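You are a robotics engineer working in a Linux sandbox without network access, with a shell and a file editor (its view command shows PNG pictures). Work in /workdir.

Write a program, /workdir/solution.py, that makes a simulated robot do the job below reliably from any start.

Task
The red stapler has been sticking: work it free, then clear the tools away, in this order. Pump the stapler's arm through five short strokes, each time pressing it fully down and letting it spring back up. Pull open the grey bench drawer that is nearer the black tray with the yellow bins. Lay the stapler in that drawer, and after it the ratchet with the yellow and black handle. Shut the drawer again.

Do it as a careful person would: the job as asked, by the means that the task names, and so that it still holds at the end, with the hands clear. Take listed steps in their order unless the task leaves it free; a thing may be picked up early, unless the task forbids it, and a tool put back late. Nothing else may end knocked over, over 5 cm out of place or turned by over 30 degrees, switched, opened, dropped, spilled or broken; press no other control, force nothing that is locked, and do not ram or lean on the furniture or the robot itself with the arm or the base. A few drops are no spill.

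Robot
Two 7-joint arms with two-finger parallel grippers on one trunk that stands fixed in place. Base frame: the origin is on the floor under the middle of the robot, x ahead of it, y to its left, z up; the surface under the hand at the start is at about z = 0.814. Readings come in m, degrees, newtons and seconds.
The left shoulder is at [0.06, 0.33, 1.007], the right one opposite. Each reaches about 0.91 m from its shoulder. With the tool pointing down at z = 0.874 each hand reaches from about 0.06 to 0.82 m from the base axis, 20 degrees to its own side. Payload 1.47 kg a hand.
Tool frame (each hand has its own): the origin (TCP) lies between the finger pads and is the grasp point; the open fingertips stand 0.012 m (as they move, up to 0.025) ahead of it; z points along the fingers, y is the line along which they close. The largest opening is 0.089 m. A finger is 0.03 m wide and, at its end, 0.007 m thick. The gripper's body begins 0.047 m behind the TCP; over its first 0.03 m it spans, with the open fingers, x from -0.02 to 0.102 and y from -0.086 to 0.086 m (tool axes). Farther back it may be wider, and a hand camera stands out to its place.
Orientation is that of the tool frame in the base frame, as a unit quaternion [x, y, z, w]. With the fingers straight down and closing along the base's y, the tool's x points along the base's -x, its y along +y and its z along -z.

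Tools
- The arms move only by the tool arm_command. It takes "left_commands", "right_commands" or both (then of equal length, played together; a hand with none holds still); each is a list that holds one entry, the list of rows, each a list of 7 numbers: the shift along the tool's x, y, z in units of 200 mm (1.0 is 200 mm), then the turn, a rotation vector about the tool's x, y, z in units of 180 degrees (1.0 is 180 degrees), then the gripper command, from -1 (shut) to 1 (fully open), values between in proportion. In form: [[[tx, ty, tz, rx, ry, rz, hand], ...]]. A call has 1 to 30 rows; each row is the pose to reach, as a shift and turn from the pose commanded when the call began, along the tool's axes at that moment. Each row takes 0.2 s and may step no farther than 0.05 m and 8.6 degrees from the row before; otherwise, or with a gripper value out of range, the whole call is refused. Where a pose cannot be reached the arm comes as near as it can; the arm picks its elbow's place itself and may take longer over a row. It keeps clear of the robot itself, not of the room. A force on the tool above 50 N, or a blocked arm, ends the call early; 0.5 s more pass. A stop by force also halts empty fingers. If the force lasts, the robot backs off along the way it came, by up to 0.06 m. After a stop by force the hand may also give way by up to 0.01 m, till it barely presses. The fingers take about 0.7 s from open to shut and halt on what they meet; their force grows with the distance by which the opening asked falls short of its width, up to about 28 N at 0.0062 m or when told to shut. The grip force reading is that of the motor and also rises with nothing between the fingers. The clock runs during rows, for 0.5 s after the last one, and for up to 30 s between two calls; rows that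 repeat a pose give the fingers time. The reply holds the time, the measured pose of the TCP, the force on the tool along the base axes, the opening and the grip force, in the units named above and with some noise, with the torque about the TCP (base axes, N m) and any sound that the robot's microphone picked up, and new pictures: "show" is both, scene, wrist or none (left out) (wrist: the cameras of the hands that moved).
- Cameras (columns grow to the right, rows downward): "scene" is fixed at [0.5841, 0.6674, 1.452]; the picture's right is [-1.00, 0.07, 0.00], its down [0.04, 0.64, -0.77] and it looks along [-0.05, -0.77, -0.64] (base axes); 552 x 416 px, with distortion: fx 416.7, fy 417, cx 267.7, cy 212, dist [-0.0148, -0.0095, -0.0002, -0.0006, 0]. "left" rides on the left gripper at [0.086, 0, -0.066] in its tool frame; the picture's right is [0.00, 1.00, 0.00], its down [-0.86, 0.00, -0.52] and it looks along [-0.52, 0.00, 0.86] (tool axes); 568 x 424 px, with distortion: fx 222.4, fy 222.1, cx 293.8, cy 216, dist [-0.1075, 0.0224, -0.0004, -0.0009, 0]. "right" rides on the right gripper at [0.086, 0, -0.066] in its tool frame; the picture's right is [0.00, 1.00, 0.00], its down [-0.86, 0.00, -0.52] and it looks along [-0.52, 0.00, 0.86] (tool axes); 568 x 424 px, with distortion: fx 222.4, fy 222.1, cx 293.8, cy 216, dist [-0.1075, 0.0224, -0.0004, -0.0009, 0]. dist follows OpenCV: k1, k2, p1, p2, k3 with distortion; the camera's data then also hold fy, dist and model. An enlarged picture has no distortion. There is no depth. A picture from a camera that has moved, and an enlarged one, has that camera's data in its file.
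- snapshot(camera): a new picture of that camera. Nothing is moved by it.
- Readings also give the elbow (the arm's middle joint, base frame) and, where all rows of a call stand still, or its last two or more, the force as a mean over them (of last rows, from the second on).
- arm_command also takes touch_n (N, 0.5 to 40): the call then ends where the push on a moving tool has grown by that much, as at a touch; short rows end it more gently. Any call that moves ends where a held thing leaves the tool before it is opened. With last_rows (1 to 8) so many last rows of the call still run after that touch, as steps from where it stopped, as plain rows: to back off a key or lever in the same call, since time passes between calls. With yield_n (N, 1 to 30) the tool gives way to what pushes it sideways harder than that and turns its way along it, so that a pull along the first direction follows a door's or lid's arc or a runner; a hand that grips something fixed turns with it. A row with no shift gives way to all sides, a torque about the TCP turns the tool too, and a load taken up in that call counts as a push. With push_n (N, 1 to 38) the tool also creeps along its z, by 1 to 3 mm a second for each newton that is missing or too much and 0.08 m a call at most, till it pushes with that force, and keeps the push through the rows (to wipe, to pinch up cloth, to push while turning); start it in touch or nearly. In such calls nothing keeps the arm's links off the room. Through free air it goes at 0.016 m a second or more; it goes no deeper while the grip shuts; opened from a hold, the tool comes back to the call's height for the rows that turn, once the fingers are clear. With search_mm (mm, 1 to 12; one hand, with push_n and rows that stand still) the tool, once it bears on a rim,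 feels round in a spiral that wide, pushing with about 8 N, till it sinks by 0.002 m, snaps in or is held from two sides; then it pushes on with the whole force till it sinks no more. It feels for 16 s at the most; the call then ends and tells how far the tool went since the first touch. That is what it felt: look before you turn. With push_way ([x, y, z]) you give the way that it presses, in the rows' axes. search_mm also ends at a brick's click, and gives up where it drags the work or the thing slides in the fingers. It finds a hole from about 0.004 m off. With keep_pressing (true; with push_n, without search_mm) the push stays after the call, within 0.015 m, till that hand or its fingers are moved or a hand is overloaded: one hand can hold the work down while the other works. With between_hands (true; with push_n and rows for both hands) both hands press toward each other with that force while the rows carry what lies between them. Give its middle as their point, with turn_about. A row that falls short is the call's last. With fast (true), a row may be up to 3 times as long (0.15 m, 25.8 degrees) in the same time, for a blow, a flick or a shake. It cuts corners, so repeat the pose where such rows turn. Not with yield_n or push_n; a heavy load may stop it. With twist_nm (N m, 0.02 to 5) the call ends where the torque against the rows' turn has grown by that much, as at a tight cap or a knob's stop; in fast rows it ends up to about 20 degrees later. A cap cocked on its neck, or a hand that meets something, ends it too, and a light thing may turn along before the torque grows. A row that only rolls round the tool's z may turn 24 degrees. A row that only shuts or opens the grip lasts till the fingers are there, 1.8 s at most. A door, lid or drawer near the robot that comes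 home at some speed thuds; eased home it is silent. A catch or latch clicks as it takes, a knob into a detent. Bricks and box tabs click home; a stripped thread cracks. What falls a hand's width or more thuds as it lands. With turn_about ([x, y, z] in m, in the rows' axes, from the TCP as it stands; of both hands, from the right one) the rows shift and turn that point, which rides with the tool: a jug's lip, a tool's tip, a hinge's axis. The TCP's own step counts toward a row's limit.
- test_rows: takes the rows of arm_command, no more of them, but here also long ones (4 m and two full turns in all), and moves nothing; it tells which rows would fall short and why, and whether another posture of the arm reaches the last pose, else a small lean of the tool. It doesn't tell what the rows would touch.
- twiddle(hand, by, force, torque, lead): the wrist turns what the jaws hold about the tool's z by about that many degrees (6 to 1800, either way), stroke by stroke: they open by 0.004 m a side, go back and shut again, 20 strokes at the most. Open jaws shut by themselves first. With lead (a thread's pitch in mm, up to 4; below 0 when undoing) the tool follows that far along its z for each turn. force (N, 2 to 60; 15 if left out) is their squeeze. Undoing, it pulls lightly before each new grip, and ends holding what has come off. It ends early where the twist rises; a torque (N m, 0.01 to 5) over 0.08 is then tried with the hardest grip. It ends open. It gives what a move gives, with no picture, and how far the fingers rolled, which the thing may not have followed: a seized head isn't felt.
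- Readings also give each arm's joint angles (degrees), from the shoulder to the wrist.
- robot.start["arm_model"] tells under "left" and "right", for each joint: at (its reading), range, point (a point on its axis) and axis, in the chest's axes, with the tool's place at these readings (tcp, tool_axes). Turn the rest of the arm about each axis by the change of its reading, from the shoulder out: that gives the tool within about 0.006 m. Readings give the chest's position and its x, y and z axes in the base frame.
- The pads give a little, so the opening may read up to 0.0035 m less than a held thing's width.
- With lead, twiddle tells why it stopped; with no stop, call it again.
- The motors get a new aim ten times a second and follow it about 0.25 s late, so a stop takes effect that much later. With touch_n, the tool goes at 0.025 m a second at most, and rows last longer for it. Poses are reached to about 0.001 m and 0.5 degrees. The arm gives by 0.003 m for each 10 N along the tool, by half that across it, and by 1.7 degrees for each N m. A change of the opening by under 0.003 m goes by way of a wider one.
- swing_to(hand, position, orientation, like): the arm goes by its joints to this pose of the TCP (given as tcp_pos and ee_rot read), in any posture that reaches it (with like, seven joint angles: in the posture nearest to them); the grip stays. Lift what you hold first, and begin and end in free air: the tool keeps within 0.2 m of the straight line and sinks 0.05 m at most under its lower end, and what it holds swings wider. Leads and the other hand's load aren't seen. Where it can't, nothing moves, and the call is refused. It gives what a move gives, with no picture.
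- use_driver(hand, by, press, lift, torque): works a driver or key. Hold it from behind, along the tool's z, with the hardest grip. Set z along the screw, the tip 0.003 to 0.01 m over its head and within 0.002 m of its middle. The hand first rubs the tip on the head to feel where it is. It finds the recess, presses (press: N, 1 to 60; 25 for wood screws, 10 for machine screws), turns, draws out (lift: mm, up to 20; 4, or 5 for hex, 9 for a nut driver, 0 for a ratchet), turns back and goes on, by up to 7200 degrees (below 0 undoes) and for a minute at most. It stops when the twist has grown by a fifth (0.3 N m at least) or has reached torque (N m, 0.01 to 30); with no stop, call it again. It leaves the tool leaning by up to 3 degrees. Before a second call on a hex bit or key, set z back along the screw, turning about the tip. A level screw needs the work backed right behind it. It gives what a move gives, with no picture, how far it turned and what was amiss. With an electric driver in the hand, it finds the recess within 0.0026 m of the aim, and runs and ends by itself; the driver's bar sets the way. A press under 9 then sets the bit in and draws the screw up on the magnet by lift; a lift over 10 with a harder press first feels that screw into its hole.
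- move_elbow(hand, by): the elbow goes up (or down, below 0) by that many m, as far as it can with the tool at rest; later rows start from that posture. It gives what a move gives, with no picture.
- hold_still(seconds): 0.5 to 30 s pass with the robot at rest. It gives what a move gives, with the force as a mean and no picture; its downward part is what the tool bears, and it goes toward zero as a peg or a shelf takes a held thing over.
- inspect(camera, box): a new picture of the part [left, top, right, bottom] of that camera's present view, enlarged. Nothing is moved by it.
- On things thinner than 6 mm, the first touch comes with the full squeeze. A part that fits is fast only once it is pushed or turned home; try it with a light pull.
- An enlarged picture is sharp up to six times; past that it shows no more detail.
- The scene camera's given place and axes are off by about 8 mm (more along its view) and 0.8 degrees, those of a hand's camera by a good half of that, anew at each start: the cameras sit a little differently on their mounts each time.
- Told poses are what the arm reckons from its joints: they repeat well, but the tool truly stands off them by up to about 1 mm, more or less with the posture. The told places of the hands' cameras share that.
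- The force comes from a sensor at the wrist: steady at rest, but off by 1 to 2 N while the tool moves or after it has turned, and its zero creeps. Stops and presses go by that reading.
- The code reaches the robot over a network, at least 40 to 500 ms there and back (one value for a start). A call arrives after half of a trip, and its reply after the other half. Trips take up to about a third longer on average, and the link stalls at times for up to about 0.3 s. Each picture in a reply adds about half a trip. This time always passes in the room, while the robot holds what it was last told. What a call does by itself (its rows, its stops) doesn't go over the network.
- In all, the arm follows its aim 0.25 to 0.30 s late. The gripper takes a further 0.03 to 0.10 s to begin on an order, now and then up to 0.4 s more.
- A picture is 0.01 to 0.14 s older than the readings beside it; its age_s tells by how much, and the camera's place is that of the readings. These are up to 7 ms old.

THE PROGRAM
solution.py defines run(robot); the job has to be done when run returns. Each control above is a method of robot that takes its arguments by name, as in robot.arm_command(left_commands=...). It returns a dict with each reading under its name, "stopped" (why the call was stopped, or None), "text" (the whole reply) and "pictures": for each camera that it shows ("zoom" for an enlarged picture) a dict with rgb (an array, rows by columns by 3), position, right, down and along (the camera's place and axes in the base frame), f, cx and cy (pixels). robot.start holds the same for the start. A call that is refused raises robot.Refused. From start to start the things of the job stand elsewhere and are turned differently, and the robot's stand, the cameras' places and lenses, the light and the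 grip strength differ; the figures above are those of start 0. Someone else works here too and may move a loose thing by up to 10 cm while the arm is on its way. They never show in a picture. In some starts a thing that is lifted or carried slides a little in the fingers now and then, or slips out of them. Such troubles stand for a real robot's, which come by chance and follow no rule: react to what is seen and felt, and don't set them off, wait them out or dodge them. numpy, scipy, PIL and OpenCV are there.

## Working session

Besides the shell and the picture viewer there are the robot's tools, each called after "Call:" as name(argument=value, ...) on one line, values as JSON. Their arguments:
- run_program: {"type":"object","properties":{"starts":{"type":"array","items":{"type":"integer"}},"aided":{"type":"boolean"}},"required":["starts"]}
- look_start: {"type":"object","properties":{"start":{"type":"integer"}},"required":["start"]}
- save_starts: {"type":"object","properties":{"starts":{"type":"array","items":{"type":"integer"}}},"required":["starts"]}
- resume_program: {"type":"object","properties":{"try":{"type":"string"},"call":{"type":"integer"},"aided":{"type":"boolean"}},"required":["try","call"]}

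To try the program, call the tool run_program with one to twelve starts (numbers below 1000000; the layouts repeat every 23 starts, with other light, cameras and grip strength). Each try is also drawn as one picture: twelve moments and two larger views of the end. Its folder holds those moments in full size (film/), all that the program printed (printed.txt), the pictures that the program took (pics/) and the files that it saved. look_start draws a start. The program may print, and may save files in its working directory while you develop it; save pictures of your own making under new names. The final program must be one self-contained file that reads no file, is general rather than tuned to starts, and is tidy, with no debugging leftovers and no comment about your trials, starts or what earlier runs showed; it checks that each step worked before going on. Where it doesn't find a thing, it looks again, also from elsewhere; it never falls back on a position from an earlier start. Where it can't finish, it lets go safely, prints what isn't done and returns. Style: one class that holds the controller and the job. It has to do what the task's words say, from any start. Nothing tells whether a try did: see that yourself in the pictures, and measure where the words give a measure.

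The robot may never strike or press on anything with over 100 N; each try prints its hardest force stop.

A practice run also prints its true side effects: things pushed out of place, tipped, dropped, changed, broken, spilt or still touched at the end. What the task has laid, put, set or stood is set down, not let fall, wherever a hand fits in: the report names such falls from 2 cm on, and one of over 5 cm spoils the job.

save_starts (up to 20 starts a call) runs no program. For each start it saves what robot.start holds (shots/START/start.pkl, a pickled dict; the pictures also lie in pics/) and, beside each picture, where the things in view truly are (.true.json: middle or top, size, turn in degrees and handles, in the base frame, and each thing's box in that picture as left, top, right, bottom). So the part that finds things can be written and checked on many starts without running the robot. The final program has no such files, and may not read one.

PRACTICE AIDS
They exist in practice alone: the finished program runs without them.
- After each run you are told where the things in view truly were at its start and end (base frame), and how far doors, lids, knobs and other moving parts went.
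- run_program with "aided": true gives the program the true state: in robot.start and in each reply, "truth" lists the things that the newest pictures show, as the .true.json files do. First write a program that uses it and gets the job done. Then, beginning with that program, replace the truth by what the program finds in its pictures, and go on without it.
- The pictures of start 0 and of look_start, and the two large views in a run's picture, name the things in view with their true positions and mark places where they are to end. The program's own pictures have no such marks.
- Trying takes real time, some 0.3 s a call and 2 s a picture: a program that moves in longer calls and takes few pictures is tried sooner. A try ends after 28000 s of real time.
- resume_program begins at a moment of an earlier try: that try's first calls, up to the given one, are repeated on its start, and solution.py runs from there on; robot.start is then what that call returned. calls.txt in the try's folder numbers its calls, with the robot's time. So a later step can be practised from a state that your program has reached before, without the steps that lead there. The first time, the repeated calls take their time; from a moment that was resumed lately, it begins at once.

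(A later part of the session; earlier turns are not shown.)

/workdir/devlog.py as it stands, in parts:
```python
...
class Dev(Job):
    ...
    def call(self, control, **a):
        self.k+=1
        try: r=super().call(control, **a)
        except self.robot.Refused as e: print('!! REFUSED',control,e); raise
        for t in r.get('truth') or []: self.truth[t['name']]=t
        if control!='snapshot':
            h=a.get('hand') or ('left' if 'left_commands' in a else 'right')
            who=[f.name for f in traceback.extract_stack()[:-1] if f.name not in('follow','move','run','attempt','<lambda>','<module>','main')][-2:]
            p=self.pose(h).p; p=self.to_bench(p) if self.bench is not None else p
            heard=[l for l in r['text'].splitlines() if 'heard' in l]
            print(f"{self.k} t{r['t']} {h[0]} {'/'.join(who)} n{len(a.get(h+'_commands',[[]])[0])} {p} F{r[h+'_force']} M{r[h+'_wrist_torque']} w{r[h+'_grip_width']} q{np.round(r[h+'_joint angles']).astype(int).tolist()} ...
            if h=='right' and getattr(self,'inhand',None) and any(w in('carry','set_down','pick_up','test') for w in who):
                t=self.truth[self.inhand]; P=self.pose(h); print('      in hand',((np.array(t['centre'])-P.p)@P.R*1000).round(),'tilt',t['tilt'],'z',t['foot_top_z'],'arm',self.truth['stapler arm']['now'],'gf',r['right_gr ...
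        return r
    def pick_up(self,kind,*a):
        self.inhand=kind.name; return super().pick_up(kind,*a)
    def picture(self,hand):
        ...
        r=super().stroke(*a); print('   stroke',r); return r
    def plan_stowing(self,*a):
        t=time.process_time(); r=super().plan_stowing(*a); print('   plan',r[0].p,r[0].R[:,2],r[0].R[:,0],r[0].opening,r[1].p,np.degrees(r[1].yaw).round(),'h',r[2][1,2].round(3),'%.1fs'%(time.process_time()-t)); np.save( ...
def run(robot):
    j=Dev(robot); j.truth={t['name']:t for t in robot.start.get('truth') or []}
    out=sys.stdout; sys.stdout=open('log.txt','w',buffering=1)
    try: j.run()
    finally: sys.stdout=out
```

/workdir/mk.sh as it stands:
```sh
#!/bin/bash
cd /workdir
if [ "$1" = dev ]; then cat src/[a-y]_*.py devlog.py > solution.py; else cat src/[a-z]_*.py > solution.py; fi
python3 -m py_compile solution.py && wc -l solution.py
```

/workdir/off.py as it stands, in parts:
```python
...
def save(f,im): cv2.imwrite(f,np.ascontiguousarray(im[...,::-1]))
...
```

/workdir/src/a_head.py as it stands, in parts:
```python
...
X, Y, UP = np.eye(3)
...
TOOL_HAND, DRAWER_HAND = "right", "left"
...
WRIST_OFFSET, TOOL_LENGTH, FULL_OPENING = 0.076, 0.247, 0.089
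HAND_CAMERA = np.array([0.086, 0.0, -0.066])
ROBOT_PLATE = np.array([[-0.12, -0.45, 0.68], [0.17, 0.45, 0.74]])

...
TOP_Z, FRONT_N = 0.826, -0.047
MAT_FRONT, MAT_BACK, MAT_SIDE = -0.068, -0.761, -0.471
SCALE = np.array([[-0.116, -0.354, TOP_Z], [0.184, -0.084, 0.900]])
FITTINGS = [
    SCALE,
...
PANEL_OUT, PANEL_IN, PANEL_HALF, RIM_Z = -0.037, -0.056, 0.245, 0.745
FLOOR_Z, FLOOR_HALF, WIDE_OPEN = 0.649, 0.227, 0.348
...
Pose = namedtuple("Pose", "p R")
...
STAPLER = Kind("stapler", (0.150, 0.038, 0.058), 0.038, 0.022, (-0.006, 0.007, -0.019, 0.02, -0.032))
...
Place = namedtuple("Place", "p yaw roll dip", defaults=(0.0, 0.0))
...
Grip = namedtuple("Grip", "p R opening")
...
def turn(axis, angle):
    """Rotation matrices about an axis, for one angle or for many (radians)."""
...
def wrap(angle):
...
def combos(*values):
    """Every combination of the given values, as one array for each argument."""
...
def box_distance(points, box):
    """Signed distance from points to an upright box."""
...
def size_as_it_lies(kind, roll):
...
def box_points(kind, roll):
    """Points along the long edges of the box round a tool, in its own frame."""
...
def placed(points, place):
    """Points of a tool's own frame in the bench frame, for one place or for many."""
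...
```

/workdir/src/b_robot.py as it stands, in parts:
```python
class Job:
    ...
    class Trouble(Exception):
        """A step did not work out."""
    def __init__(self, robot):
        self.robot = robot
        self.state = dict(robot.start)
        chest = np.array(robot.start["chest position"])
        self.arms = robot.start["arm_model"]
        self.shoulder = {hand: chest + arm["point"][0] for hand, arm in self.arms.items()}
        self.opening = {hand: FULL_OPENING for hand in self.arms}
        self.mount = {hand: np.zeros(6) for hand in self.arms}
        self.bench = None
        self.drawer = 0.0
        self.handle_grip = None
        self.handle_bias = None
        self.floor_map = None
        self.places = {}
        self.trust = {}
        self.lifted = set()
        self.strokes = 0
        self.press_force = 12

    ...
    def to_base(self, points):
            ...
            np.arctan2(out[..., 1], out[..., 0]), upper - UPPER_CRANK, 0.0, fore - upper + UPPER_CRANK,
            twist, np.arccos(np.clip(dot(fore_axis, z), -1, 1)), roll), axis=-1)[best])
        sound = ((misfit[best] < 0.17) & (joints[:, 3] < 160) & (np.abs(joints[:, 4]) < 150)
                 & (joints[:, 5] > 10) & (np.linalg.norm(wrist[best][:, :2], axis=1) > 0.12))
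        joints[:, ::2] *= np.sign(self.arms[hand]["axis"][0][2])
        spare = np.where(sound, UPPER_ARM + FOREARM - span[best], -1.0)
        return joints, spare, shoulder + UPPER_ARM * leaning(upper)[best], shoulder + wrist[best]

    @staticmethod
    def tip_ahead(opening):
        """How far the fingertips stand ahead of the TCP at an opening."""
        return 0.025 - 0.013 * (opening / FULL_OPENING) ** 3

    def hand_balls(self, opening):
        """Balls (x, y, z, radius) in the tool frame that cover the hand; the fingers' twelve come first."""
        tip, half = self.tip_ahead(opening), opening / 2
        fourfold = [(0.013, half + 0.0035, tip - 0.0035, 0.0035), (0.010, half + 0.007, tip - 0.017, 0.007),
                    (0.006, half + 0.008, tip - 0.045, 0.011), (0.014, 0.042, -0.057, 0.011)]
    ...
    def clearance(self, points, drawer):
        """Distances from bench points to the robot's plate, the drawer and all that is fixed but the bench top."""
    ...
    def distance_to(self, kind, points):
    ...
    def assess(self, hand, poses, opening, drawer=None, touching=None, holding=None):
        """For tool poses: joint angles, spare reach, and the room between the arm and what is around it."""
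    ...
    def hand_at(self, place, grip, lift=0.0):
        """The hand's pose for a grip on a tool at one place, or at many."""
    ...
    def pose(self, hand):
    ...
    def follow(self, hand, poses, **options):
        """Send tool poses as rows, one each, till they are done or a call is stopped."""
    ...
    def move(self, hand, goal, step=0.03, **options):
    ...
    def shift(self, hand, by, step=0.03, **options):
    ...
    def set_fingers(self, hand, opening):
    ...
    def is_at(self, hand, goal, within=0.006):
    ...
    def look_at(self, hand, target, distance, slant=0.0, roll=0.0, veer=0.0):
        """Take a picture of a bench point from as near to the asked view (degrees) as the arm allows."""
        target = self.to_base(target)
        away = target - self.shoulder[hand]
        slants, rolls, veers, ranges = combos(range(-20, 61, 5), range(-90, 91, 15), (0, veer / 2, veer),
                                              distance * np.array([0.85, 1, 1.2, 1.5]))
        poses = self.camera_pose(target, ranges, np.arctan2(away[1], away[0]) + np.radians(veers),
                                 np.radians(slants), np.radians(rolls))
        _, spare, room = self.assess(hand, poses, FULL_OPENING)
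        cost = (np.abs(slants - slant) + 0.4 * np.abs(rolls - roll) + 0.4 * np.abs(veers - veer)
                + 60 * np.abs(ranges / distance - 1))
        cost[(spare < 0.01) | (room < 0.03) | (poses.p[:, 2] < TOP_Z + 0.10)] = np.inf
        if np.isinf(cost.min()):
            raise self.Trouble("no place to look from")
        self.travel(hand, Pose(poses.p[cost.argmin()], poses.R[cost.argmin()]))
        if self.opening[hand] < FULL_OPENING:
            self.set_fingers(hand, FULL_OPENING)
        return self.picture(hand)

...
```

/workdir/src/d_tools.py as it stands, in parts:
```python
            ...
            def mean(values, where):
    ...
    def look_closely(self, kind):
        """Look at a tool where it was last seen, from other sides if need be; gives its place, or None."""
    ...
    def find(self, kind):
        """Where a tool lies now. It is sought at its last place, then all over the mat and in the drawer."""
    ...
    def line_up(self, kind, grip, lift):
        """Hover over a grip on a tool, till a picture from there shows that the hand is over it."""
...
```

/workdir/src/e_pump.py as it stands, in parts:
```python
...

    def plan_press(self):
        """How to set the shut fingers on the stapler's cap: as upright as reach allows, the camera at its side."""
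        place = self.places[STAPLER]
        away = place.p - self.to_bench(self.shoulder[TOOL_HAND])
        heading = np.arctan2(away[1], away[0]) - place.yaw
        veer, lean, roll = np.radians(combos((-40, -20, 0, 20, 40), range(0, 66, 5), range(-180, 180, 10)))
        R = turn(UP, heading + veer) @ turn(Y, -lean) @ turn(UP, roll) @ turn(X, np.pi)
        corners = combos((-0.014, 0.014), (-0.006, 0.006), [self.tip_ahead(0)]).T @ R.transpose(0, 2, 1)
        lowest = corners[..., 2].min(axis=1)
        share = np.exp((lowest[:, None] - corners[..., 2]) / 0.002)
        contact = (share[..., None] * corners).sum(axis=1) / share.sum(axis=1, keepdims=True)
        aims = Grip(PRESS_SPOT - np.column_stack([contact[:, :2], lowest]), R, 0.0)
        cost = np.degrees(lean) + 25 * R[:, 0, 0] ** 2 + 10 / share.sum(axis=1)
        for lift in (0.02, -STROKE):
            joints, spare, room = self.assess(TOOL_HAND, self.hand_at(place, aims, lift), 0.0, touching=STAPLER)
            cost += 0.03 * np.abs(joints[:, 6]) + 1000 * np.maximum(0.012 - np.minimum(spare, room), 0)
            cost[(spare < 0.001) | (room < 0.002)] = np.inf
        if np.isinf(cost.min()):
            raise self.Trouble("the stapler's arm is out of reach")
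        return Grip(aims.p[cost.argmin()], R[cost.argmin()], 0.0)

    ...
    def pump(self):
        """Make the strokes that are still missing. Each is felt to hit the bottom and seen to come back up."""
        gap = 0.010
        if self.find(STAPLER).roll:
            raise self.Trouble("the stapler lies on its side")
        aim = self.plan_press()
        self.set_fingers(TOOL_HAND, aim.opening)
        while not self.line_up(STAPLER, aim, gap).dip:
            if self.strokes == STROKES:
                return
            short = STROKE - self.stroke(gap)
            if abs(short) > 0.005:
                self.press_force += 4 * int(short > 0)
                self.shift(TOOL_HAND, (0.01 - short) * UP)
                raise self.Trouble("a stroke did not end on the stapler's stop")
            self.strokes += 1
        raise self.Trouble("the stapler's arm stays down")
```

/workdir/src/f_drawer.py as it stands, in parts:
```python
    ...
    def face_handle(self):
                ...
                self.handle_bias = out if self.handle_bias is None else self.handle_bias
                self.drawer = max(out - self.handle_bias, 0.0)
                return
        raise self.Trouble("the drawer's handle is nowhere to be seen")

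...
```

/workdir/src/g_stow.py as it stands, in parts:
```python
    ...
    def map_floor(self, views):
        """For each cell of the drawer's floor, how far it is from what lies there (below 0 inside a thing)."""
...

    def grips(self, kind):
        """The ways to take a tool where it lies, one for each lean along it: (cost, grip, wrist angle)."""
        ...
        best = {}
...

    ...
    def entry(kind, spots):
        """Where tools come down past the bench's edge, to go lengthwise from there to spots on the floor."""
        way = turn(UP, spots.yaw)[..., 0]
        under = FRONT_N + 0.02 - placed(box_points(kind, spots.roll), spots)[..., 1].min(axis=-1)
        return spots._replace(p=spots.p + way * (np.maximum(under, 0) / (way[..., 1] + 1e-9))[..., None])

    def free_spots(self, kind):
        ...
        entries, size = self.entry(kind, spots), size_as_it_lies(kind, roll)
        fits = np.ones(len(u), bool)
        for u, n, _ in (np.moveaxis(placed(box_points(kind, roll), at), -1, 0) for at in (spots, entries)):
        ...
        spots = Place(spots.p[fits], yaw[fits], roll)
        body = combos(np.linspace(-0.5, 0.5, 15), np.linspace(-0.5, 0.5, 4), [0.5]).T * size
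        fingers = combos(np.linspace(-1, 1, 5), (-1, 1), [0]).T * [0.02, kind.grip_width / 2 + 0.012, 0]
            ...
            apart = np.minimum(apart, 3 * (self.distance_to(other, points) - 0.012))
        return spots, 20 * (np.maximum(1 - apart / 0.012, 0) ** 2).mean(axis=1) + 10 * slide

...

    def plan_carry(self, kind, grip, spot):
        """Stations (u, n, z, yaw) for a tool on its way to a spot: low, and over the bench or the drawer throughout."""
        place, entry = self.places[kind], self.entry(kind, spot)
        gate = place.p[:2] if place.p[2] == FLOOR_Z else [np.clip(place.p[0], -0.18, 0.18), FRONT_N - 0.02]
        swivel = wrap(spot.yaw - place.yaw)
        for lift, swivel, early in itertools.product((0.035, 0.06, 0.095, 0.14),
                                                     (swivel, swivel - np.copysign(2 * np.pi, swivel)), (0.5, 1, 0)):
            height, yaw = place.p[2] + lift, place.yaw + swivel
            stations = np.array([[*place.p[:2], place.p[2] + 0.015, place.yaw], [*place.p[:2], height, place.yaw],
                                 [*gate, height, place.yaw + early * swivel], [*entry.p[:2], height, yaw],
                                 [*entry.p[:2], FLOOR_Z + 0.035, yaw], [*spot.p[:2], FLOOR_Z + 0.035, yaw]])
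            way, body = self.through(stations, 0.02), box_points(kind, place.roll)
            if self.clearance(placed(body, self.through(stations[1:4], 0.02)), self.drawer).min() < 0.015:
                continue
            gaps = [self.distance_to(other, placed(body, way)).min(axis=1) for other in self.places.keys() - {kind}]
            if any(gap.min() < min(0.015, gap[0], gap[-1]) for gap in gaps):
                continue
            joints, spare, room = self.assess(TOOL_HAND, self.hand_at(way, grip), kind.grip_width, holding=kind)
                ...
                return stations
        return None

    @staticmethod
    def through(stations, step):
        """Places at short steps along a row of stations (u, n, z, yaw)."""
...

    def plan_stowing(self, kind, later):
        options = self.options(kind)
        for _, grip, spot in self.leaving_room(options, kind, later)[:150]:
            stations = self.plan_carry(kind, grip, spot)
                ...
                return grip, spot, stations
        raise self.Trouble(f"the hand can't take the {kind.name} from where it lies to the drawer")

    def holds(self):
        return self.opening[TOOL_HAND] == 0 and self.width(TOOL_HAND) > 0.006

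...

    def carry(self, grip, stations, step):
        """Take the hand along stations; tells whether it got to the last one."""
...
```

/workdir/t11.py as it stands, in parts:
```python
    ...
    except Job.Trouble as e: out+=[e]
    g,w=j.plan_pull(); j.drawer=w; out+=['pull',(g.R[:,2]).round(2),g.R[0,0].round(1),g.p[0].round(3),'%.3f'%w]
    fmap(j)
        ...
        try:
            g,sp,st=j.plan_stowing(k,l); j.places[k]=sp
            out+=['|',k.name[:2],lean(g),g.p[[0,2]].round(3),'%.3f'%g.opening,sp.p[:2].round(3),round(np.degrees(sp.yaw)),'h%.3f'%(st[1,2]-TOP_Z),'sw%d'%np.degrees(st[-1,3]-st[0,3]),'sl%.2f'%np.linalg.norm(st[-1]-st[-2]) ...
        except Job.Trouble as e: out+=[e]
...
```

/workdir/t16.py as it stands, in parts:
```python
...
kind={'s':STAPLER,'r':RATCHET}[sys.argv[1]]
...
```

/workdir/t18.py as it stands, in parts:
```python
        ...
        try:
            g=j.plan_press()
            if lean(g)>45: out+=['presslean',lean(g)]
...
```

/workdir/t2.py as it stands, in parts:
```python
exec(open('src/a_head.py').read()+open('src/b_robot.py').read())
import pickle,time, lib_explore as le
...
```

```bash
cd /workdir && grep -h -B6 -A3 -E "STOP.*(left|leave)" runs/008_start3/printed.txt runs/008_start13/printed.txt | cut -c1-330 | sed 's/ q\[[^]]*\]//'
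```

```text
73 t172.0 r line_up/travel n13 [-0.3499 -0.4382  0.9255] F[-0.1, -0.1, -0.6] M[0.01, -0.03, 0.0] w0.0435 
   see 19 ratchet [-0.3753 -0.4635  0.826 ] 42 roll 0.0 dip 0.00 trust 0.60 err [-2.2  1.2  0. ] 0.5
75 t176.2 r pick_up/pick_up n14 [-0.3491 -0.4377  0.8566] F[0.1, 0.2, 0.1] M[-0.02, 0.02, -0.01] w0.0435 
      in hand [36. -1. 15.] tilt 0 z [0.826, 0.858] arm -0.0 gf 0.1
76 t177.8 r pick_up/set_fingers n2 [-0.3489 -0.4378  0.857 ] F[0.9, 0.1, 0.0] M[-0.02, 0.05, 0.01] w0.0163 
      in hand [36. -1. 16.] tilt 0 z [0.826, 0.858] arm -0.0 gf 21.8
77 t181.1 r stow/carry n30 [-0.3072 -0.3214  0.9511] F[0.0, 1.5, 0.8] M[-0.19, 0.03, -0.04] w0.0 heard: thud STOP stopped in row 13 (right hand): the held thing left the tool; the commanded pose is now the measured one
      in hand [119.  24. 107.] tilt 0 z [0.826, 0.858] arm -0.0 gf 18.0
!! TROUBLE the ratchet did not get to the drawer
78 t184.3 r look_at/travel n12 [-0.4039 -0.1304  1.0825] F[0.2, -0.1, -0.3] M[0.02, 0.01, 0.01] w0.0 
--
98 t239.2 l face_handle/travel n15 [-0.0001  0.3909  0.7419] F[0.2, 0.6, 0.0] M[-0.05, 0.03, -0.05] w0.0323 
   handle 24 0.354390919022832 0.012500000000000067 was 0.3403909190228319 true 0.3451
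100 t240.7 l shut_drawer/slide_drawer n1 [0.0008 0.3771 0.7304] F[0.5, 0.1, 0.5] M[0.02, 0.09, -0.04] w0.0323 
101 t243.2 l shut_drawer/slide_drawer n9 [-0.0001  0.3467  0.7041] F[0.0, -0.1, 0.3] M[0.03, 0.03, 0.0] w0.0323 
102 t244.8 l slide_drawer/set_fingers n2 [-0.      0.3478  0.702 ] F[-0.6, 2.7, 0.3] M[-0.06, 0.1, 0.2] w0.0115 
103 t251.0 l shut_drawer/slide_drawer n27 [-0.0003  0.0161  0.702 ] F[-0.5, 5.1, -2.4] M[-0.12, 0.16, 0.19] w0.0115 
104 t256.1 l shut_drawer/slide_drawer n30 [-0.      0.0034  0.7017] F[0.7, 1.6, 0.1] M[-0.17, 0.2, -0.08] w0.0115 heard: thud STOP stopped in row 22 (left hand): touch
105 t257.4 l slide_drawer/set_fingers n2 [-0.      0.0034  0.7018] F[0.3, 0.1, -0.1] M[-0.01, 0.02, -0.03] w0.0323 
106 t259.3 l slide_drawer/shift n5 [-0.0002  0.0493  0.7408] F[0.1, -0.1, -0.1] M[0.01, 0.01, -0.01] w0.0323 
107 t260.8 l face_handle/travel n3 [-0.0001  0.0503  0.7423] F[0.2, -0.1, -0.3] M[0.01, 0.0, 0.0] w0.0323 
--
85 t189.7 r line_up/travel n11 [-0.2423 -0.5778  0.9277] F[0.3, 0.1, -0.3] M[-0.03, 0.04, -0.01] w0.044 
   see 21 ratchet [-0.2733 -0.606   0.826 ] 42 roll 0.0 dip 0.00 trust 0.60 err [0.6 1.5 0. ] 0.5
87 t194.5 r pick_up/pick_up n15 [-0.2418 -0.5774  0.8572] F[-0.2, -0.1, 0.0] M[0.02, -0.03, 0.02] w0.044 
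      in hand [36.  0. 29.] tilt 0 z [0.826, 0.858] arm -0.0 gf 0.2
88 t196.1 r pick_up/set_fingers n2 [-0.2419 -0.5773  0.857 ] F[-0.4, -0.1, 0.4] M[0.04, 0.05, 0.0] w0.0152 
      in hand [36. -1. 29.] tilt 0 z [0.826, 0.859] arm -0.0 gf 20.5
89 t201.9 r stow/carry n30 [-0.1757 -0.2122  0.95  ] F[0.3, 0.8, 0.9] M[-0.02, 0.05, -0.01] w0.0 heard: thud STOP stopped in row 26 (right hand): the held thing left the tool; the commanded pose is now the measured one
      in hand [ 60. -47. 143.] tilt 0 z [0.826, 0.858] arm -0.0 gf 17.0
!! TROUBLE the ratchet did not get to the drawer
90 t205.0 r look_at/travel n12 [-0.348  -0.1437  1.0971] F[-0.2, 0.3, 0.1] M[-0.04, -0.01, 0.0] w0.0 
--
116 t261.4 l face_handle/travel n7 [0.0334 0.2694 0.7367] F[0.0, 1.0, -1.0] M[-0.19, -0.06, -0.01] w0.0324 
   handle 26 0.22160267531130806 -0.0044999999999999485 was 0.225602675311308 true 0.2269
118 t262.6 l shut_drawer/slide_drawer n1 [0.0234 0.2561 0.7258] F[-0.1, 0.7, -0.8] M[-0.15, -0.08, 0.02] w0.0324 
119 t265.0 l shut_drawer/slide_drawer n8 [0.0033 0.2305 0.7035] F[-0.2, 0.2, 0.2] M[0.01, -0.02, 0.02] w0.0324 
120 t266.5 l slide_drawer/set_fingers n2 [0.0028 0.2296 0.7039] F[1.3, -1.3, 2.9] M[-0.01, -0.07, 0.03] w0.0116 
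121 t272.6 l shut_drawer/slide_drawer n27 [0.0028 0.0142 0.704 ] F[-2.3, 4.0, 5.5] M[-0.18, 0.19, -0.03] w0.0116 
122 t277.4 l shut_drawer/slide_drawer n28 [0.003  0.0027 0.7038] F[0.0, 0.5, 3.2] M[-0.14, 0.22, -0.01] w0.0116 STOP stopped in row 21 (left hand): touch
123 t278.7 l slide_drawer/set_fingers n2 [0.0029 0.0024 0.7015] F[0.1, -0.1, 0.3] M[0.05, 0.01, 0.0] w0.0324 
124 t280.2 l slide_drawer/shift n4 [0.0326 0.0422 0.7348] F[-0.3, -0.4, 0.1] M[0.05, -0.01, 0.04] w0.0324 
125 t282.3 l face_handle/travel n7 [0.0324 0.0431 0.9264] F[0.2, 0.3, -0.1] M[-0.03, 0.01, -0.02] w0.0324 
```

```bash
cd /workdir && python3 - <<'E'
s=open('src/g_stow.py').read()
# grips: generalise
a=s.index("    def grips(self, kind):"); b=s.index("    @staticmethod\n    def entry")
grips='''    def grips(self, kind, anywhere=False):
        """The ways to take a tool where it lies, one for each lean along it: (cost, grip, wrist angle).

        It is taken by its centre of mass to be carried, or anywhere to be slid."""
        place = self.places[kind]
        width = size_as_it_lies(kind, place.roll)[1] if place.roll or anywhere else kind.grip_width
        if anywhere:
            ranges = range(-70, 71, 10), range(-30, 31, 10), (-25, 0, 25), kind.size[0] * np.linspace(-0.4, 0.4, 7)
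        else:
            ranges = range(-50, 51, 10), range(-24, 25, 6), [0], kind.grips
        gaps = (0.002, 0.007, 0.012) if kind is STAPLER and not anywhere else [0.0015]
        lean, side, skew, x, gap, flip = combos(*ranges, gaps, (0, np.pi))
        R = (turn(UP, np.radians(skew)) @ turn(X, np.radians(side)) @ turn(UP, flip) @ turn(Y, np.radians(lean))
             @ turn(X, np.pi))
        best = {}
        for play, price in ((0.028, 0.0), (0.046 if anywhere else 0.014, 0.5)):
            opening = min(width + play, FULL_OPENING)
            height = gap + np.max([np.abs(R[:, 2]) @ [0.014, wide / 2 + 0.006, self.tip_ahead(wide)]
                                   for wide in (width, opening)], axis=0)
            ahead = (kind.grip_height - height) / R[:, 2, 2]
            p = x[:, None] * X + kind.grip_height * UP - ahead[:, None] * R[..., 2]
            bite = self.tip_ahead(width) - ahead + 0.007 * np.abs(np.tan(np.radians(lean)))
            cost = (price + (lean / 30) ** 2 + (side / 10) ** 2 + (skew / 15) ** 2 + 80 * gap
                    + ((x - kind.grips[0]) / (0.08 if anywhere else 0.02)) ** 2 + 200 * np.maximum(0.013 - bite, 0))
            left = np.flatnonzero(bite > 0.005)
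            for lift in (HOVER, HOVER / 2, 0.0):
                poses = self.hand_at(place, Grip(p[left], R[left], opening), lift)
                joints, spare, room = self.assess(TOOL_HAND, poses, opening, touching=kind)
                cost[left] += 40 * np.maximum(0.01 - np.minimum(spare, room), 0)
                left, wrists = [values[(spare > 0.001) & (room > 0.002)] for values in (left, joints[:, 6])]
            for i, wrist in zip(left, wrists):
                if cost[i] < best.get((lean[i], flip[i]), [np.inf])[0]:
                    best[lean[i], flip[i]] = cost[i], Grip(p[i], R[i], opening), wrist
        return sorted(best.values(), key=lambda entry: entry[0])

    def holds(self):
        return self.opening[TOOL_HAND] == 0 and self.width(TOOL_HAND) > 0.006

    def take_hold(self, kind, grip, width=None):
        """Shut the fingers on a tool, and check the width that they find, if it is known."""
        self.set_fingers(TOOL_HAND, grip.opening)
        place = self.line_up(kind, grip, HOVER)
        goal = self.hand_at(place, grip)
        self.move(TOOL_HAND, goal, 0.005, touch_n=5)
        if self.is_at(TOOL_HAND, goal):
            self.set_fingers(TOOL_HAND, 0.0)
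            if self.holds() and (width is None or abs(self.width(TOOL_HAND) - width) < 0.007):
                self.misses = 0
                return
            self.set_fingers(TOOL_HAND, grip.opening)
        self.misses += 1
        self.move(TOOL_HAND, self.hand_at(place, grip, HOVER), 0.015)
        raise self.Trouble(f"the fingers did not get round the {kind.name}")

    def plan_fetch(self, kind):
        """A grip and a shift that slide a tool to a nearer or freer part of the mat, or None."""
        place = self.places[kind]
        angle, length = combos(np.arange(16) * np.pi / 8, (0.05, 0.09, 0.13))
        ways = place.p + (length[:, None] * turn(UP, angle)[..., 0])[:, None] * np.linspace(0, 1, 7)[:, None]
        points = placed(box_points(kind, place.roll), Place(ways, place.yaw))
        gaps = np.min([self.clearance(points, self.drawer)]
                      + [self.distance_to(other, points) for other in self.places.keys() - {kind}], axis=(0, 3))
        far = np.linalg.norm(self.to_base(ways[:, -1]) - self.shoulder[TOOL_HAND], axis=1)
        cost = np.maximum(far - 0.74, 0) + 2 * np.maximum(0.06 - gaps[:, -1], 0) + 0.1 * length
        clear = ((gaps.min(axis=1) > np.minimum(gaps[:, 0], 0.01) - 0.002)
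                 & (box_distance(ways[:, -1, :2], [[MAT_SIDE, MAT_BACK], [0.3, MAT_FRONT]]) < -0.04))
        grips = [grip for _, grip, _ in self.grips(kind, anywhere=True)]
        for way, grip in itertools.product(ways[clear][np.argsort(cost[clear])], grips):
            poses = self.hand_at(Place(way, np.full(len(way), place.yaw)), grip)
            _, spare, room = self.assess(TOOL_HAND, poses, grip.opening, holding=kind)
            if spare.min() > 0 and room.min() > 0.001:
                return grip, way[-1] - way[0]
        return None

    def fetch(self, kind):
        """Slide a tool that lies too far off, or hemmed in, to where the hand can work on it."""
        plan = self.plan_fetch(kind) if self.places[kind].p[2] == TOP_Z else None
        if plan is not None:
            grip, by = plan
            self.take_hold(kind, grip)
            self.shift(TOOL_HAND, self.bench.R @ by, 0.005, touch_n=12)
            self.set_fingers(TOOL_HAND, grip.opening)
            self.shift(TOOL_HAND, HOVER * UP, 0.015)
            self.places[kind] = self.places[kind]._replace(p=self.places[kind].p + by)
            self.find(kind)

'''
s=s[:a]+s[b:]
a=s.index("    def holds(self):"); b=s.index("    def carry(")
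s=s[:a]+s[b:]
open('src/dd_hold.py','w').write('    # ------------------------------------------------------------------ taking hold of a tool\n\n'+grips.rstrip('\n')+'\n\n')

a=s.index("        fits = np.ones(len(u), bool)"); b=s.index("        body = combos(")
s=s[:a]+'''        u, n, _ = np.moveaxis(np.hstack([placed(box_points(kind, roll), at) for at in (spots, entries)]), -1, 0)
        leeway = np.minimum(FLOOR_HALF - np.abs(u), self.drawer + PANEL_IN - n).min(axis=1)
        fits = (leeway > 0.014) & (n.min(axis=1) > -0.165)
        tight = 10 * np.linalg.norm(entries.p - spots.p, axis=1) + 30 * np.maximum(0.035 - leeway, 0)
        spots = Place(spots.p[fits], yaw[fits], roll)
'''+s[b:]
s=s.replace(".mean(axis=1) + 10 * slide",".mean(axis=1) + tight[fits]")
s=s.replace("under = FRONT_N + 0.02 -","under = FRONT_N + 0.025 -")
s=s.replace("itertools.product((0.035, 0.06, 0.095, 0.14),","itertools.product((0.045, 0.07, 0.105, 0.15),")
s=s.replace('''                                 [*entry.p[:2], FLOOR_Z + 0.035, yaw], [*spot.p[:2], FLOOR_Z + 0.035, yaw]])''','''                                 [*entry.p[:2], FLOOR_Z + 0.07, yaw], [*entry.p[:2], FLOOR_Z + 0.035, yaw],
                                 [*spot.p[:2], FLOOR_Z + 0.035, yaw]])''')
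s=s.replace('''        raise self.Trouble(f"the hand can't take the {kind.name} from where it lies to the drawer")
''','''        return None
''')
s=s.replace('''    def plan_stowing(self, kind, later):
''','''    def plan_stowing(self, kind, later):
        """A grip on a tool, a spot for it in the drawer and the stations on its way there, or None."""
''')
a=s.index("    def carry(")
s=s[:a]+'''    def carry(self, grip, stations, step, **options):
        """Take the hand along stations; tells whether it got to the last one."""
        poses = [Pose(*pose) for pose in zip(*self.hand_at(self.through(stations, step), grip))]
        return not self.follow(TOOL_HAND, poses, **options)["stopped"] and self.is_at(TOOL_HAND, poses[-1], 0.012)

    def set_down(self, height):
        """Lower the hand till what it holds bears, at about that height, and let go; tells whether it was felt to."""
        felt = False
        for force in (4, 9):
            above = self.pose(TOOL_HAND).p[2] - height
            if self.holds() and (above > 0.004 or not felt):
                felt = bool(self.shift(TOOL_HAND, -(above + 0.012) * UP, 0.003, touch_n=force)["stopped"])
        felt = felt and self.holds()
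        self.set_fingers(TOOL_HAND, min(self.width(TOOL_HAND) + 0.012, FULL_OPENING))
        return felt

    def lay_in(self, kind, grip, spot, stations):
        """Take a tool to its spot in the drawer, set it down there, and bring the hand out again."""
        self.take_hold(kind, grip, None if spot.roll else kind.grip_width)
        self.lifted.add(kind)
        del self.places[kind]
        if not (self.carry(grip, stations[:4], 0.02) and self.carry(grip, stations[3:5], 0.012)):
            raise self.Trouble(f"the {kind.name} did not get to the drawer")
        self.carry(grip, stations[4:], 0.005, touch_n=5)
        laid = self.set_down(self.hand_at(spot, grip).p[2])
        self.shift(TOOL_HAND, 0.03 * UP, 0.012)
        self.carry(grip, stations[4:2:-1], 0.02)
        self.places[kind] = spot
        if not laid:
            raise self.Trouble(f"the {kind.name} left the fingers before it was down")

    def stow(self, kind, later=None):
        """Lay a tool in the drawer and see it lie there. One that has slipped into the drawer is laid anew."""
        if self.floor_map is None:
            self.floor_map = self.map_floor([self.look_at(TOOL_HAND, [u, self.drawer / 2 - 0.06, FLOOR_Z], 0.38, 10, roll)
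                                             for u, roll in ((-0.08, -60), (0.06, 0))])
        self.find(kind)
        if self.misses % 3 == 2 or not any(cost < 3.5 for cost, *_ in self.grips(kind)):
            self.fetch(kind)
        plan = self.plan_stowing(kind, later)
        if self.places[kind].p[2] == FLOOR_Z and (plan is None or self.misses > 1):
            print(f"The {kind.name} slipped into the drawer, and stays as it fell.")
            return
        if plan is None:
            raise self.Trouble(f"the hand can't take the {kind.name} from where it lies to the drawer")
        self.lay_in(kind, *plan)
        place = self.look_closely(kind)
        if place is not None and place.p[2] != FLOOR_Z:
            raise self.Trouble(f"the {kind.name} is not in the drawer")

'''
open('src/g_stow.py','w').write(s)

s=open('src/a_head.py').read()
s=s.replace("ROBOT_PLATE = ","HOVER = 0.07\nROBOT_PLATE = ")
open('src/a_head.py','w').write(s)
s=open('src/b_robot.py').read()
s=s.replace("        self.strokes = 0\n","        self.misses = 0\n        self.strokes = 0\n")
open('src/b_robot.py','w').write(s)

s=open('src/e_pump.py').read()
s=s.replace("range(0, 66, 5)","range(0, steepest + 1, 5)").replace("def plan_press(self):","def plan_press(self, steepest):")
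s=s.replace("25 * R[:, 0, 0] ** 2","25 * (R[:, 0, 0] + 0.2) ** 2")
s=s.replace('''        if np.isinf(cost.min()):
            raise self.Trouble("the stapler's arm is out of reach")
        return Grip(aims.p[cost.argmin()], R[cost.argmin()], 0.0)
''','''        return Grip(aims.p[cost.argmin()], R[cost.argmin()], 0.0) if np.isfinite(cost.min()) else None
''')
s=s.replace('''        aim = self.plan_press()
''','''        if self.plan_press(40) is None:
            self.fetch(STAPLER)
        aim = self.plan_press(65)
        if aim is None:
            raise self.Trouble("the stapler's arm is out of reach")
''')
open('src/e_pump.py','w').write(s)

s=open('src/f_drawer.py').read()
s=s.replace('''                self.drawer = max(out - self.handle_bias, 0.0)
''','''                if abs(out - self.handle_bias - self.drawer) > 0.025 * self.drawer:
                    self.drawer = max(out - self.handle_bias, 0.0)
''')
open('src/f_drawer.py','w').write(s)
E
mv src/dd_hold.py src/e_hold.py; mv src/e_pump.py src/f_pump.py; mv src/h_job.py src/j_job.py; mv src/g_stow.py src/i_stow.py; mv src/f_drawer.py src/g_drawer.py; ls src
sed -i 's/plan_press()/plan_press(65)/' t11.py t18.py
python3 - <<'E'
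s=open('/workdir/t11.py').read()
s=s.replace("g,sp,st=j.plan_stowing(k,l); j.places[k]=sp","pr=j.grips(k)[0][0]; g,sp,st=j.plan_stowing(k,l); j.places[k]=sp").replace("k.name[:2],lean(g)","k.name[:2],'$%.1f'%pr,lean(g)").replace("out+=['pull',(g.R[:,2]).round(2),g.R[0,0].round(1),g.p[0].round(3),'%.3f'%w]","out+=['%.3f'%w]").replace("g.p[[0,2]].round(3),'%.3f'%g.opening,","")
open('/workdir/t11.py','w').write(s)
E
(python3 t11.py 0 1 2 3 4 5 6 7 8 9 10 11 > /tmp/a.txt & python3 t11.py 12 13 14 15 16 17 18 19 20 21 22 > /tmp/b.txt; wait); cat /tmp/a.txt /tmp/b.txt
```

```text
a_head.py
b_robot.py
c_bench.py
d_tools.py
e_hold.py
f_pump.py
g_drawer.py
i_stow.py
j_job.py
z_run.py
0 press 0 x-0.4 0.348 | st $0.2 0 [-0.1    0.036] 210 h0.045 sw0 sl0.00 | ra $0.1 0 [-0.1    0.204] 195 h0.105 sw127 sl0.00 8s
1 press 5 x-0.1 0.348 | st $0.2 10 [-0.1    0.043] 345 h0.105 sw38 sl0.00 | ra $0.1 20 [-0.1    0.204] 15 h0.105 sw22 sl0.00 7s
2 press 0 x-0.3 0.348 | st $0.3 20 [-0.12  0.05] 150 h0.105 sw30 sl0.00 | ra $0.1 10 [-0.1    0.204] 195 h0.105 sw93 sl0.00 8s
3 press 0 x-0.1 0.348 | st $0.2 0 [-0.1    0.036] 210 h0.045 sw1 sl0.00 | ra $2.2 16 [-0.02   0.197] 180 h0.105 sw139 sl0.00 10s
4 press 30 x-0.3 0.348 | st $2.6 40 [-0.02   0.036] 150 h0.105 sw19 sl0.00 | ra $0.1 20 [-0.1    0.204] 15 h0.045 sw-9 sl0.00 7s
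5 press 0 x-0.2 0.348 | st $0.2 0 [-0.1    0.036] 30 h0.045 sw16 sl0.00 | ra $0.1 0 [-0.1    0.204] 195 h0.105 sw94 sl0.00 8s
6 press 0 x-0.2 0.348 | st $0.2 0 [-0.08   0.043] 345 h0.105 sw24 sl0.00 | ra $0.1 10 [-0.1    0.204] 15 h0.105 sw9 sl0.00 8s
7 press 10 x0.0 0.348 | st $0.2 0 [-0.12   0.036] 330 h0.105 sw56 sl0.00 | ra $0.1 10 [0.04 0.05] 165 h0.105 sw72 sl0.00 9s
8 press 0 x-0.3 0.348 | st $0.2 20 [-0.1    0.057] 165 h0.105 sw42 sl0.00 | ra $0.1 10 [-0.1    0.204] 195 h0.105 sw90 sl0.00 11s
9 press 0 x-0.2 0.348 | st $0.2 10 [-0.1    0.036] 150 h0.105 sw78 sl0.00 | ra $0.1 0 [-0.1    0.204] 195 h0.045 sw-63 sl0.00 9s
10 press 20 x-0.1 0.222 | st $1.2 30 [0.04  0.015] 60 h0.105 sw-70 sl0.04 | ra $0.3 10 [-0.1    0.078] 195 h0.150 sw-40 sl0.00 5s
11 press 30 x-0.3 0.348 | st $1.0 21 [-0.1    0.036] 330 h0.105 sw41 sl0.00 | ra $0.1 10 [-0.1    0.204] 195 h0.105 sw78 sl0.00 13s
12 press 35 x-0.4 0.348 | st $1.6 31 [-0.08   0.036] 330 h0.105 sw44 sl0.00 | ra $0.1 30 [-0.1    0.204] 15 h0.105 sw31 sl0.00 11s
13 press 10 x-0.2 0.228 | st $0.7 6 [-0.1    0.085] 15 h0.105 sw38 sl0.00 | ra $1.2 21 [-0.02  -0.013] 30 h0.105 sw-11 sl0.11 5s
14 press 20 x-0.1 0.348 | st $0.5 20 [-0.1    0.057] 345 h0.105 sw64 sl0.00 | ra $1.1 12 [-0.1    0.204] 195 h0.105 sw94 sl0.00 8s
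15 press 0 x-0.2 0.348 | st $0.2 0 [-0.1    0.036] 210 h0.045 sw22 sl0.00 | ra $0.1 10 [-0.1    0.204] 15 h0.105 sw-9 sl0.00 10s
16 press 0 x-0.2 0.348 | st $0.2 10 [-0.1    0.043] 0 h0.105 sw18 sl0.00 | ra $0.1 0 [-0.1    0.204] 195 h0.105 sw170 sl0.00 10s
17 press 0 x-0.3 0.348 | st $0.2 10 [-0.1    0.043] 195 h0.045 sw-1 sl0.00 | ra $0.1 20 [-0.1    0.204] 15 h0.105 sw2 sl0.00 12s
18 press 0 x-0.1 0.348 | st $0.7 12 [-0.1    0.043] 150 h0.105 sw66 sl0.00 | ra $0.1 20 [-0.1    0.204] 15 h0.105 sw6 sl0.00 10s
19 press 0 x-0.2 0.348 | st $0.2 0 [-0.08   0.043] 30 h0.045 sw-2 sl0.00 | ra $0.1 10 [-0.1    0.204] 195 h0.045 sw-52 sl0.00 11s
20 press 50 x-0.4 0.246 | st $3.7 41 [0.04  0.008] 330 h0.105 sw69 sl0.05 | ra $1.2 30 [-0.1    0.099] 195 h0.045 sw-65 sl0.00 10s
21 press 20 x-0.0 0.348 | st $1.0 21 [-0.1    0.036] 330 h0.105 sw66 sl0.00 | ra $0.1 10 [-0.1    0.204] 195 h0.045 sw14 sl0.00 9s
22 press 0 x-0.2 0.330 | st $0.2 0 [0.1   0.064] 315 h0.105 sw79 sl0.00 | ra $1.2 30 [-0.06   0.036] 15 h0.105 sw52 sl0.00 8s
```

```bash
cd /workdir && python3 - <<'E'
s=open('src/i_stow.py').read()
a=s.index("    def plan_carry("); b=s.index("            gaps = [self.distance_to(other, placed(body, way))")
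s=s[:a]+'''    def plan_carry(self, kind, grip, spot):
        """Stations (u, n, z, yaw) on a tool's way to a spot: low, round the scale, always over bench or drawer."""
        place, entry = self.places[kind], self.entry(kind, spot)
        lane = np.clip(place.p[0], -0.18, 0.18)
        gates = [[lane, FRONT_N - 0.02], [lane, min(entry.p[1], 0.02)]] if place.p[2] > FLOOR_Z else [place.p[:2]] * 2
        headings = sorted(place.yaw + np.radians(np.arange(-180, 181, 15)),
                          key=lambda heading: abs(heading - place.yaw) + 1.1 * abs(wrap(spot.yaw - heading)))
        for lift, heading in itertools.product((0.045, 0.07, 0.105, 0.15), headings):
            height, yaw = place.p[2] + lift, heading + wrap(spot.yaw - heading)
            stations = np.array([[*place.p[:2], place.p[2] + 0.015, place.yaw], [*place.p[:2], height, place.yaw],
                                 *([*gate, height, heading] for gate in gates), [*entry.p[:2], height, yaw],
                                 [*entry.p[:2], FLOOR_Z + 0.07, yaw], [*entry.p[:2], FLOOR_Z + 0.035, yaw],
                                 [*spot.p[:2], FLOOR_Z + 0.035, yaw]])
            way, body = self.through(stations, 0.02), box_points(kind, place.roll)
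            if self.clearance(placed(body, self.through(stations[1:-3], 0.02)), self.drawer).min() < 0.015:
                continue
'''+s[b:]
s=s.replace("self.carry(grip, stations[:4], 0.02) and self.carry(grip, stations[3:5], 0.012)","self.carry(grip, stations[:-3], 0.02) and self.carry(grip, stations[-4:-2], 0.012)")
s=s.replace("stations[4:], 0.005","stations[-3:], 0.005").replace("stations[4:2:-1]","stations[[-3, -4]]")
open('src/i_stow.py','w').write(s)
s=open('t11.py').read()
s=s.replace("'sw%d'%np.degrees(st[-1,3]-st[0,3])","'sw%d,%d'%(np.degrees(st[2,3]-st[0,3]),np.degrees(st[-1,3]-st[2,3]))")
open('t11.py','w').write(s)
E
(python3 t11.py 0 1 2 3 4 5 6 7 8 9 10 11 > /tmp/a.txt & python3 t11.py 12 13 14 15 16 17 18 19 20 21 22 > /tmp/b.txt; wait); cat /tmp/a.txt /tmp/b.txt | sed 's/\[[^]]*\]//g; s/sl0.00//g'
```

```text
0 press 0 x-0.4 0.348 | st $0.2 0  210 h0.045 sw0,0  | ra $0.1 0  195 h0.045 sw29,98  9s
1 press 5 x-0.1 0.348 | st $0.2 10  345 h0.070 sw-14,53  | ra $0.1 20  15 h0.045 sw29,-8  8s
2 press 0 x-0.3 0.348 | st $0.3 20  150 h0.045 sw-14,45  | ra $0.1 10  195 h0.045 sw0,93  8s
3 press 0 x-0.1 0.348 | st $0.2 0  210 h0.045 sw0,1  | ra $2.2 12  195 h0.045 sw60,94  8s
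4 press 30 x-0.3 0.348 | st $2.6 40  150 h0.045 sw-59,79  | ra $0.1 20  15 h0.045 sw0,-9  5s
5 press 0 x-0.2 0.348 | st $0.2 0  30 h0.045 sw15,1  | ra $0.1 0  195 h0.045 sw0,94  8s
6 press 0 x-0.2 0.348 | st $0.2 0  345 h0.070 sw-29,54  | ra $0.1 10  15 h0.045 sw29,-20  8s
7 press 10 x0.0 0.348 | st $0.2 0  330 h0.045 sw14,41  | ra $0.1 10  165 h0.045 sw165,-92  9s
8 press 0 x-0.3 0.348 | st $0.2 20  165 h0.045 sw-14,57  | ra $0.1 10  195 h0.045 sw0,90  10s
9 press 0 x-0.2 0.348 | st $0.2 10  150 h0.045 sw29,48  | ra $0.1 0  195 h0.045 sw-45,-19  8s
10 press 20 x-0.1 0.222 | st $1.2 30  60 h0.045 sw-59,-10 sl0.04 | ra $0.3 10  195 h0.150 sw-29,-10  3s
11 press 30 x-0.3 0.348 | st $1.0 21  330 h0.045 sw0,41  | ra $0.1 10  195 h0.045 sw-14,93  8s
12 press 35 x-0.4 0.348 | st $1.6 31  330 h0.045 sw0,44  | ra $0.1 30  15 h0.045 sw45,-13  11s
13 press 10 x-0.2 0.228 | st $0.7 6  15 h0.105 sw29,8  | ra $1.2 12  180 h0.045 sw29,109  5s
14 press 20 x-0.1 0.348 | st $0.5 20  345 h0.045 sw0,64  | ra $1.1 12  195 h0.045 sw134,-40  7s
15 press 0 x-0.2 0.348 | st $0.2 0  210 h0.045 sw15,7  | ra $0.1 10  15 h0.045 sw14,-24  9s
16 press 0 x-0.2 0.348 | st $0.2 10  0 h0.045 sw45,-26  | ra $0.1 0  195 h0.045 sw75,94  9s
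17 press 0 x-0.3 0.348 | st $0.2 10  195 h0.045 sw0,-1  | ra $0.1 20  15 h0.045 sw29,-27  10s
18 press 0 x-0.1 0.348 | st $0.7 12  150 h0.045 sw14,51  | ra $0.1 20  15 h0.045 sw45,-38  8s
19 press 0 x-0.2 0.348 | st $0.2 0  30 h0.045 sw0,-2  | ra $0.1 10  195 h0.045 sw-45,-6  9s
20 press 50 x-0.4 0.246 | st $3.7 32  225 h0.045 sw0,-35 sl0.09 | ra $1.2 30  195 h0.045 sw-44,-19  9s
21 press 20 x-0.0 0.348 | st $1.0 21  330 h0.045 sw29,36  | ra $0.1 10  195 h0.045 sw15,0  8s
22 press 0 x-0.2 0.330 | st $0.2 0  315 h0.045 sw45,34  | ra $1.2 30  15 h0.045 sw105,-53  7s
```

```bash
cd /workdir && python3 - <<'E'
s=open('src/i_stow.py').read()
s=s.replace('''        lane = np.clip(place.p[0], -0.18, 0.18)
        gates = [[lane, FRONT_N - 0.02], [lane, min(entry.p[1], 0.02)]] if place.p[2] > FLOOR_Z else [place.p[:2]] * 2
''','''        gates = [[LANE, place.p[1]], [LANE, FRONT_N - 0.02], [LANE, min(entry.p[1], 0.02)]]
        gates = gates[int(place.p[0] < LANE):] if place.p[2] > FLOOR_Z else []
''')
open('src/i_stow.py','w').write(s)
s=open('src/a_head.py').read()
s=s.replace("FITTINGS = [","LANE = -0.18  # where a tool can pass the scale and leave the bench top over the open drawer\nFITTINGS = [")
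open('src/a_head.py','w').write(s)
s=open('devlog.py').read()
s=s.replace("def pick_up(self,kind,*a):\n        self.inhand=kind.name; return super().pick_up(kind,*a)","def take_hold(self,kind,*a):\n        self.inhand=kind.name; return super().take_hold(kind,*a)")
s=s.replace("if h=='right' and getattr(self,'inhand',None) and any(w in('carry','set_down','pick_up','test') for w in who):","if h=='right' and self.truth and getattr(self,'inhand',None) and any(w in('carry','set_down','take_hold','fetch') for w in who):")
a=s.index("    def plan_stowing"); b=s.index("def run(robot)")
s=s[:a]+'''    def plan_stowing(self,*a):
        t=time.process_time(); r=super().plan_stowing(*a); np.save('floor.npy',self.floor_map)
        print('   plan',*(r and ('x%.3f'%r[0].p[0],r[0].R[:,2].round(2),r[1].p[:2],np.degrees(r[1].yaw).round(),'h',r[2][1,2].round(3)) or [None]),'%.1fs'%(time.process_time()-t)); return r
    def plan_fetch(self,*a):
        r=super().plan_fetch(*a); print('   plan FETCH',r and (r[0].p,r[0].R[:,2].round(2),r[1])); return r
'''+s[b:]
open('devlog.py','w').write(s)
E
python3 t11.py 13 20; ./mk.sh dev
```

```text
13 press 10 x-0.2 0.228 | st $0.7 6 [-0.1    0.085] 15 h0.045 sw-45,83 sl0.00 | ra $1.2 12 [0.1   0.078] 180 h0.045 sw29,109 sl0.00 4s
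20 press 50 x-0.4 0.246 | st $3.7 32 [-0.   -0.02] 225 h0.045 sw0,-35 sl0.09 | ra $1.2 30 [-0.1    0.099] 195 h0.045 sw-44,-19 sl0.00 8s
1215 solution.py
```

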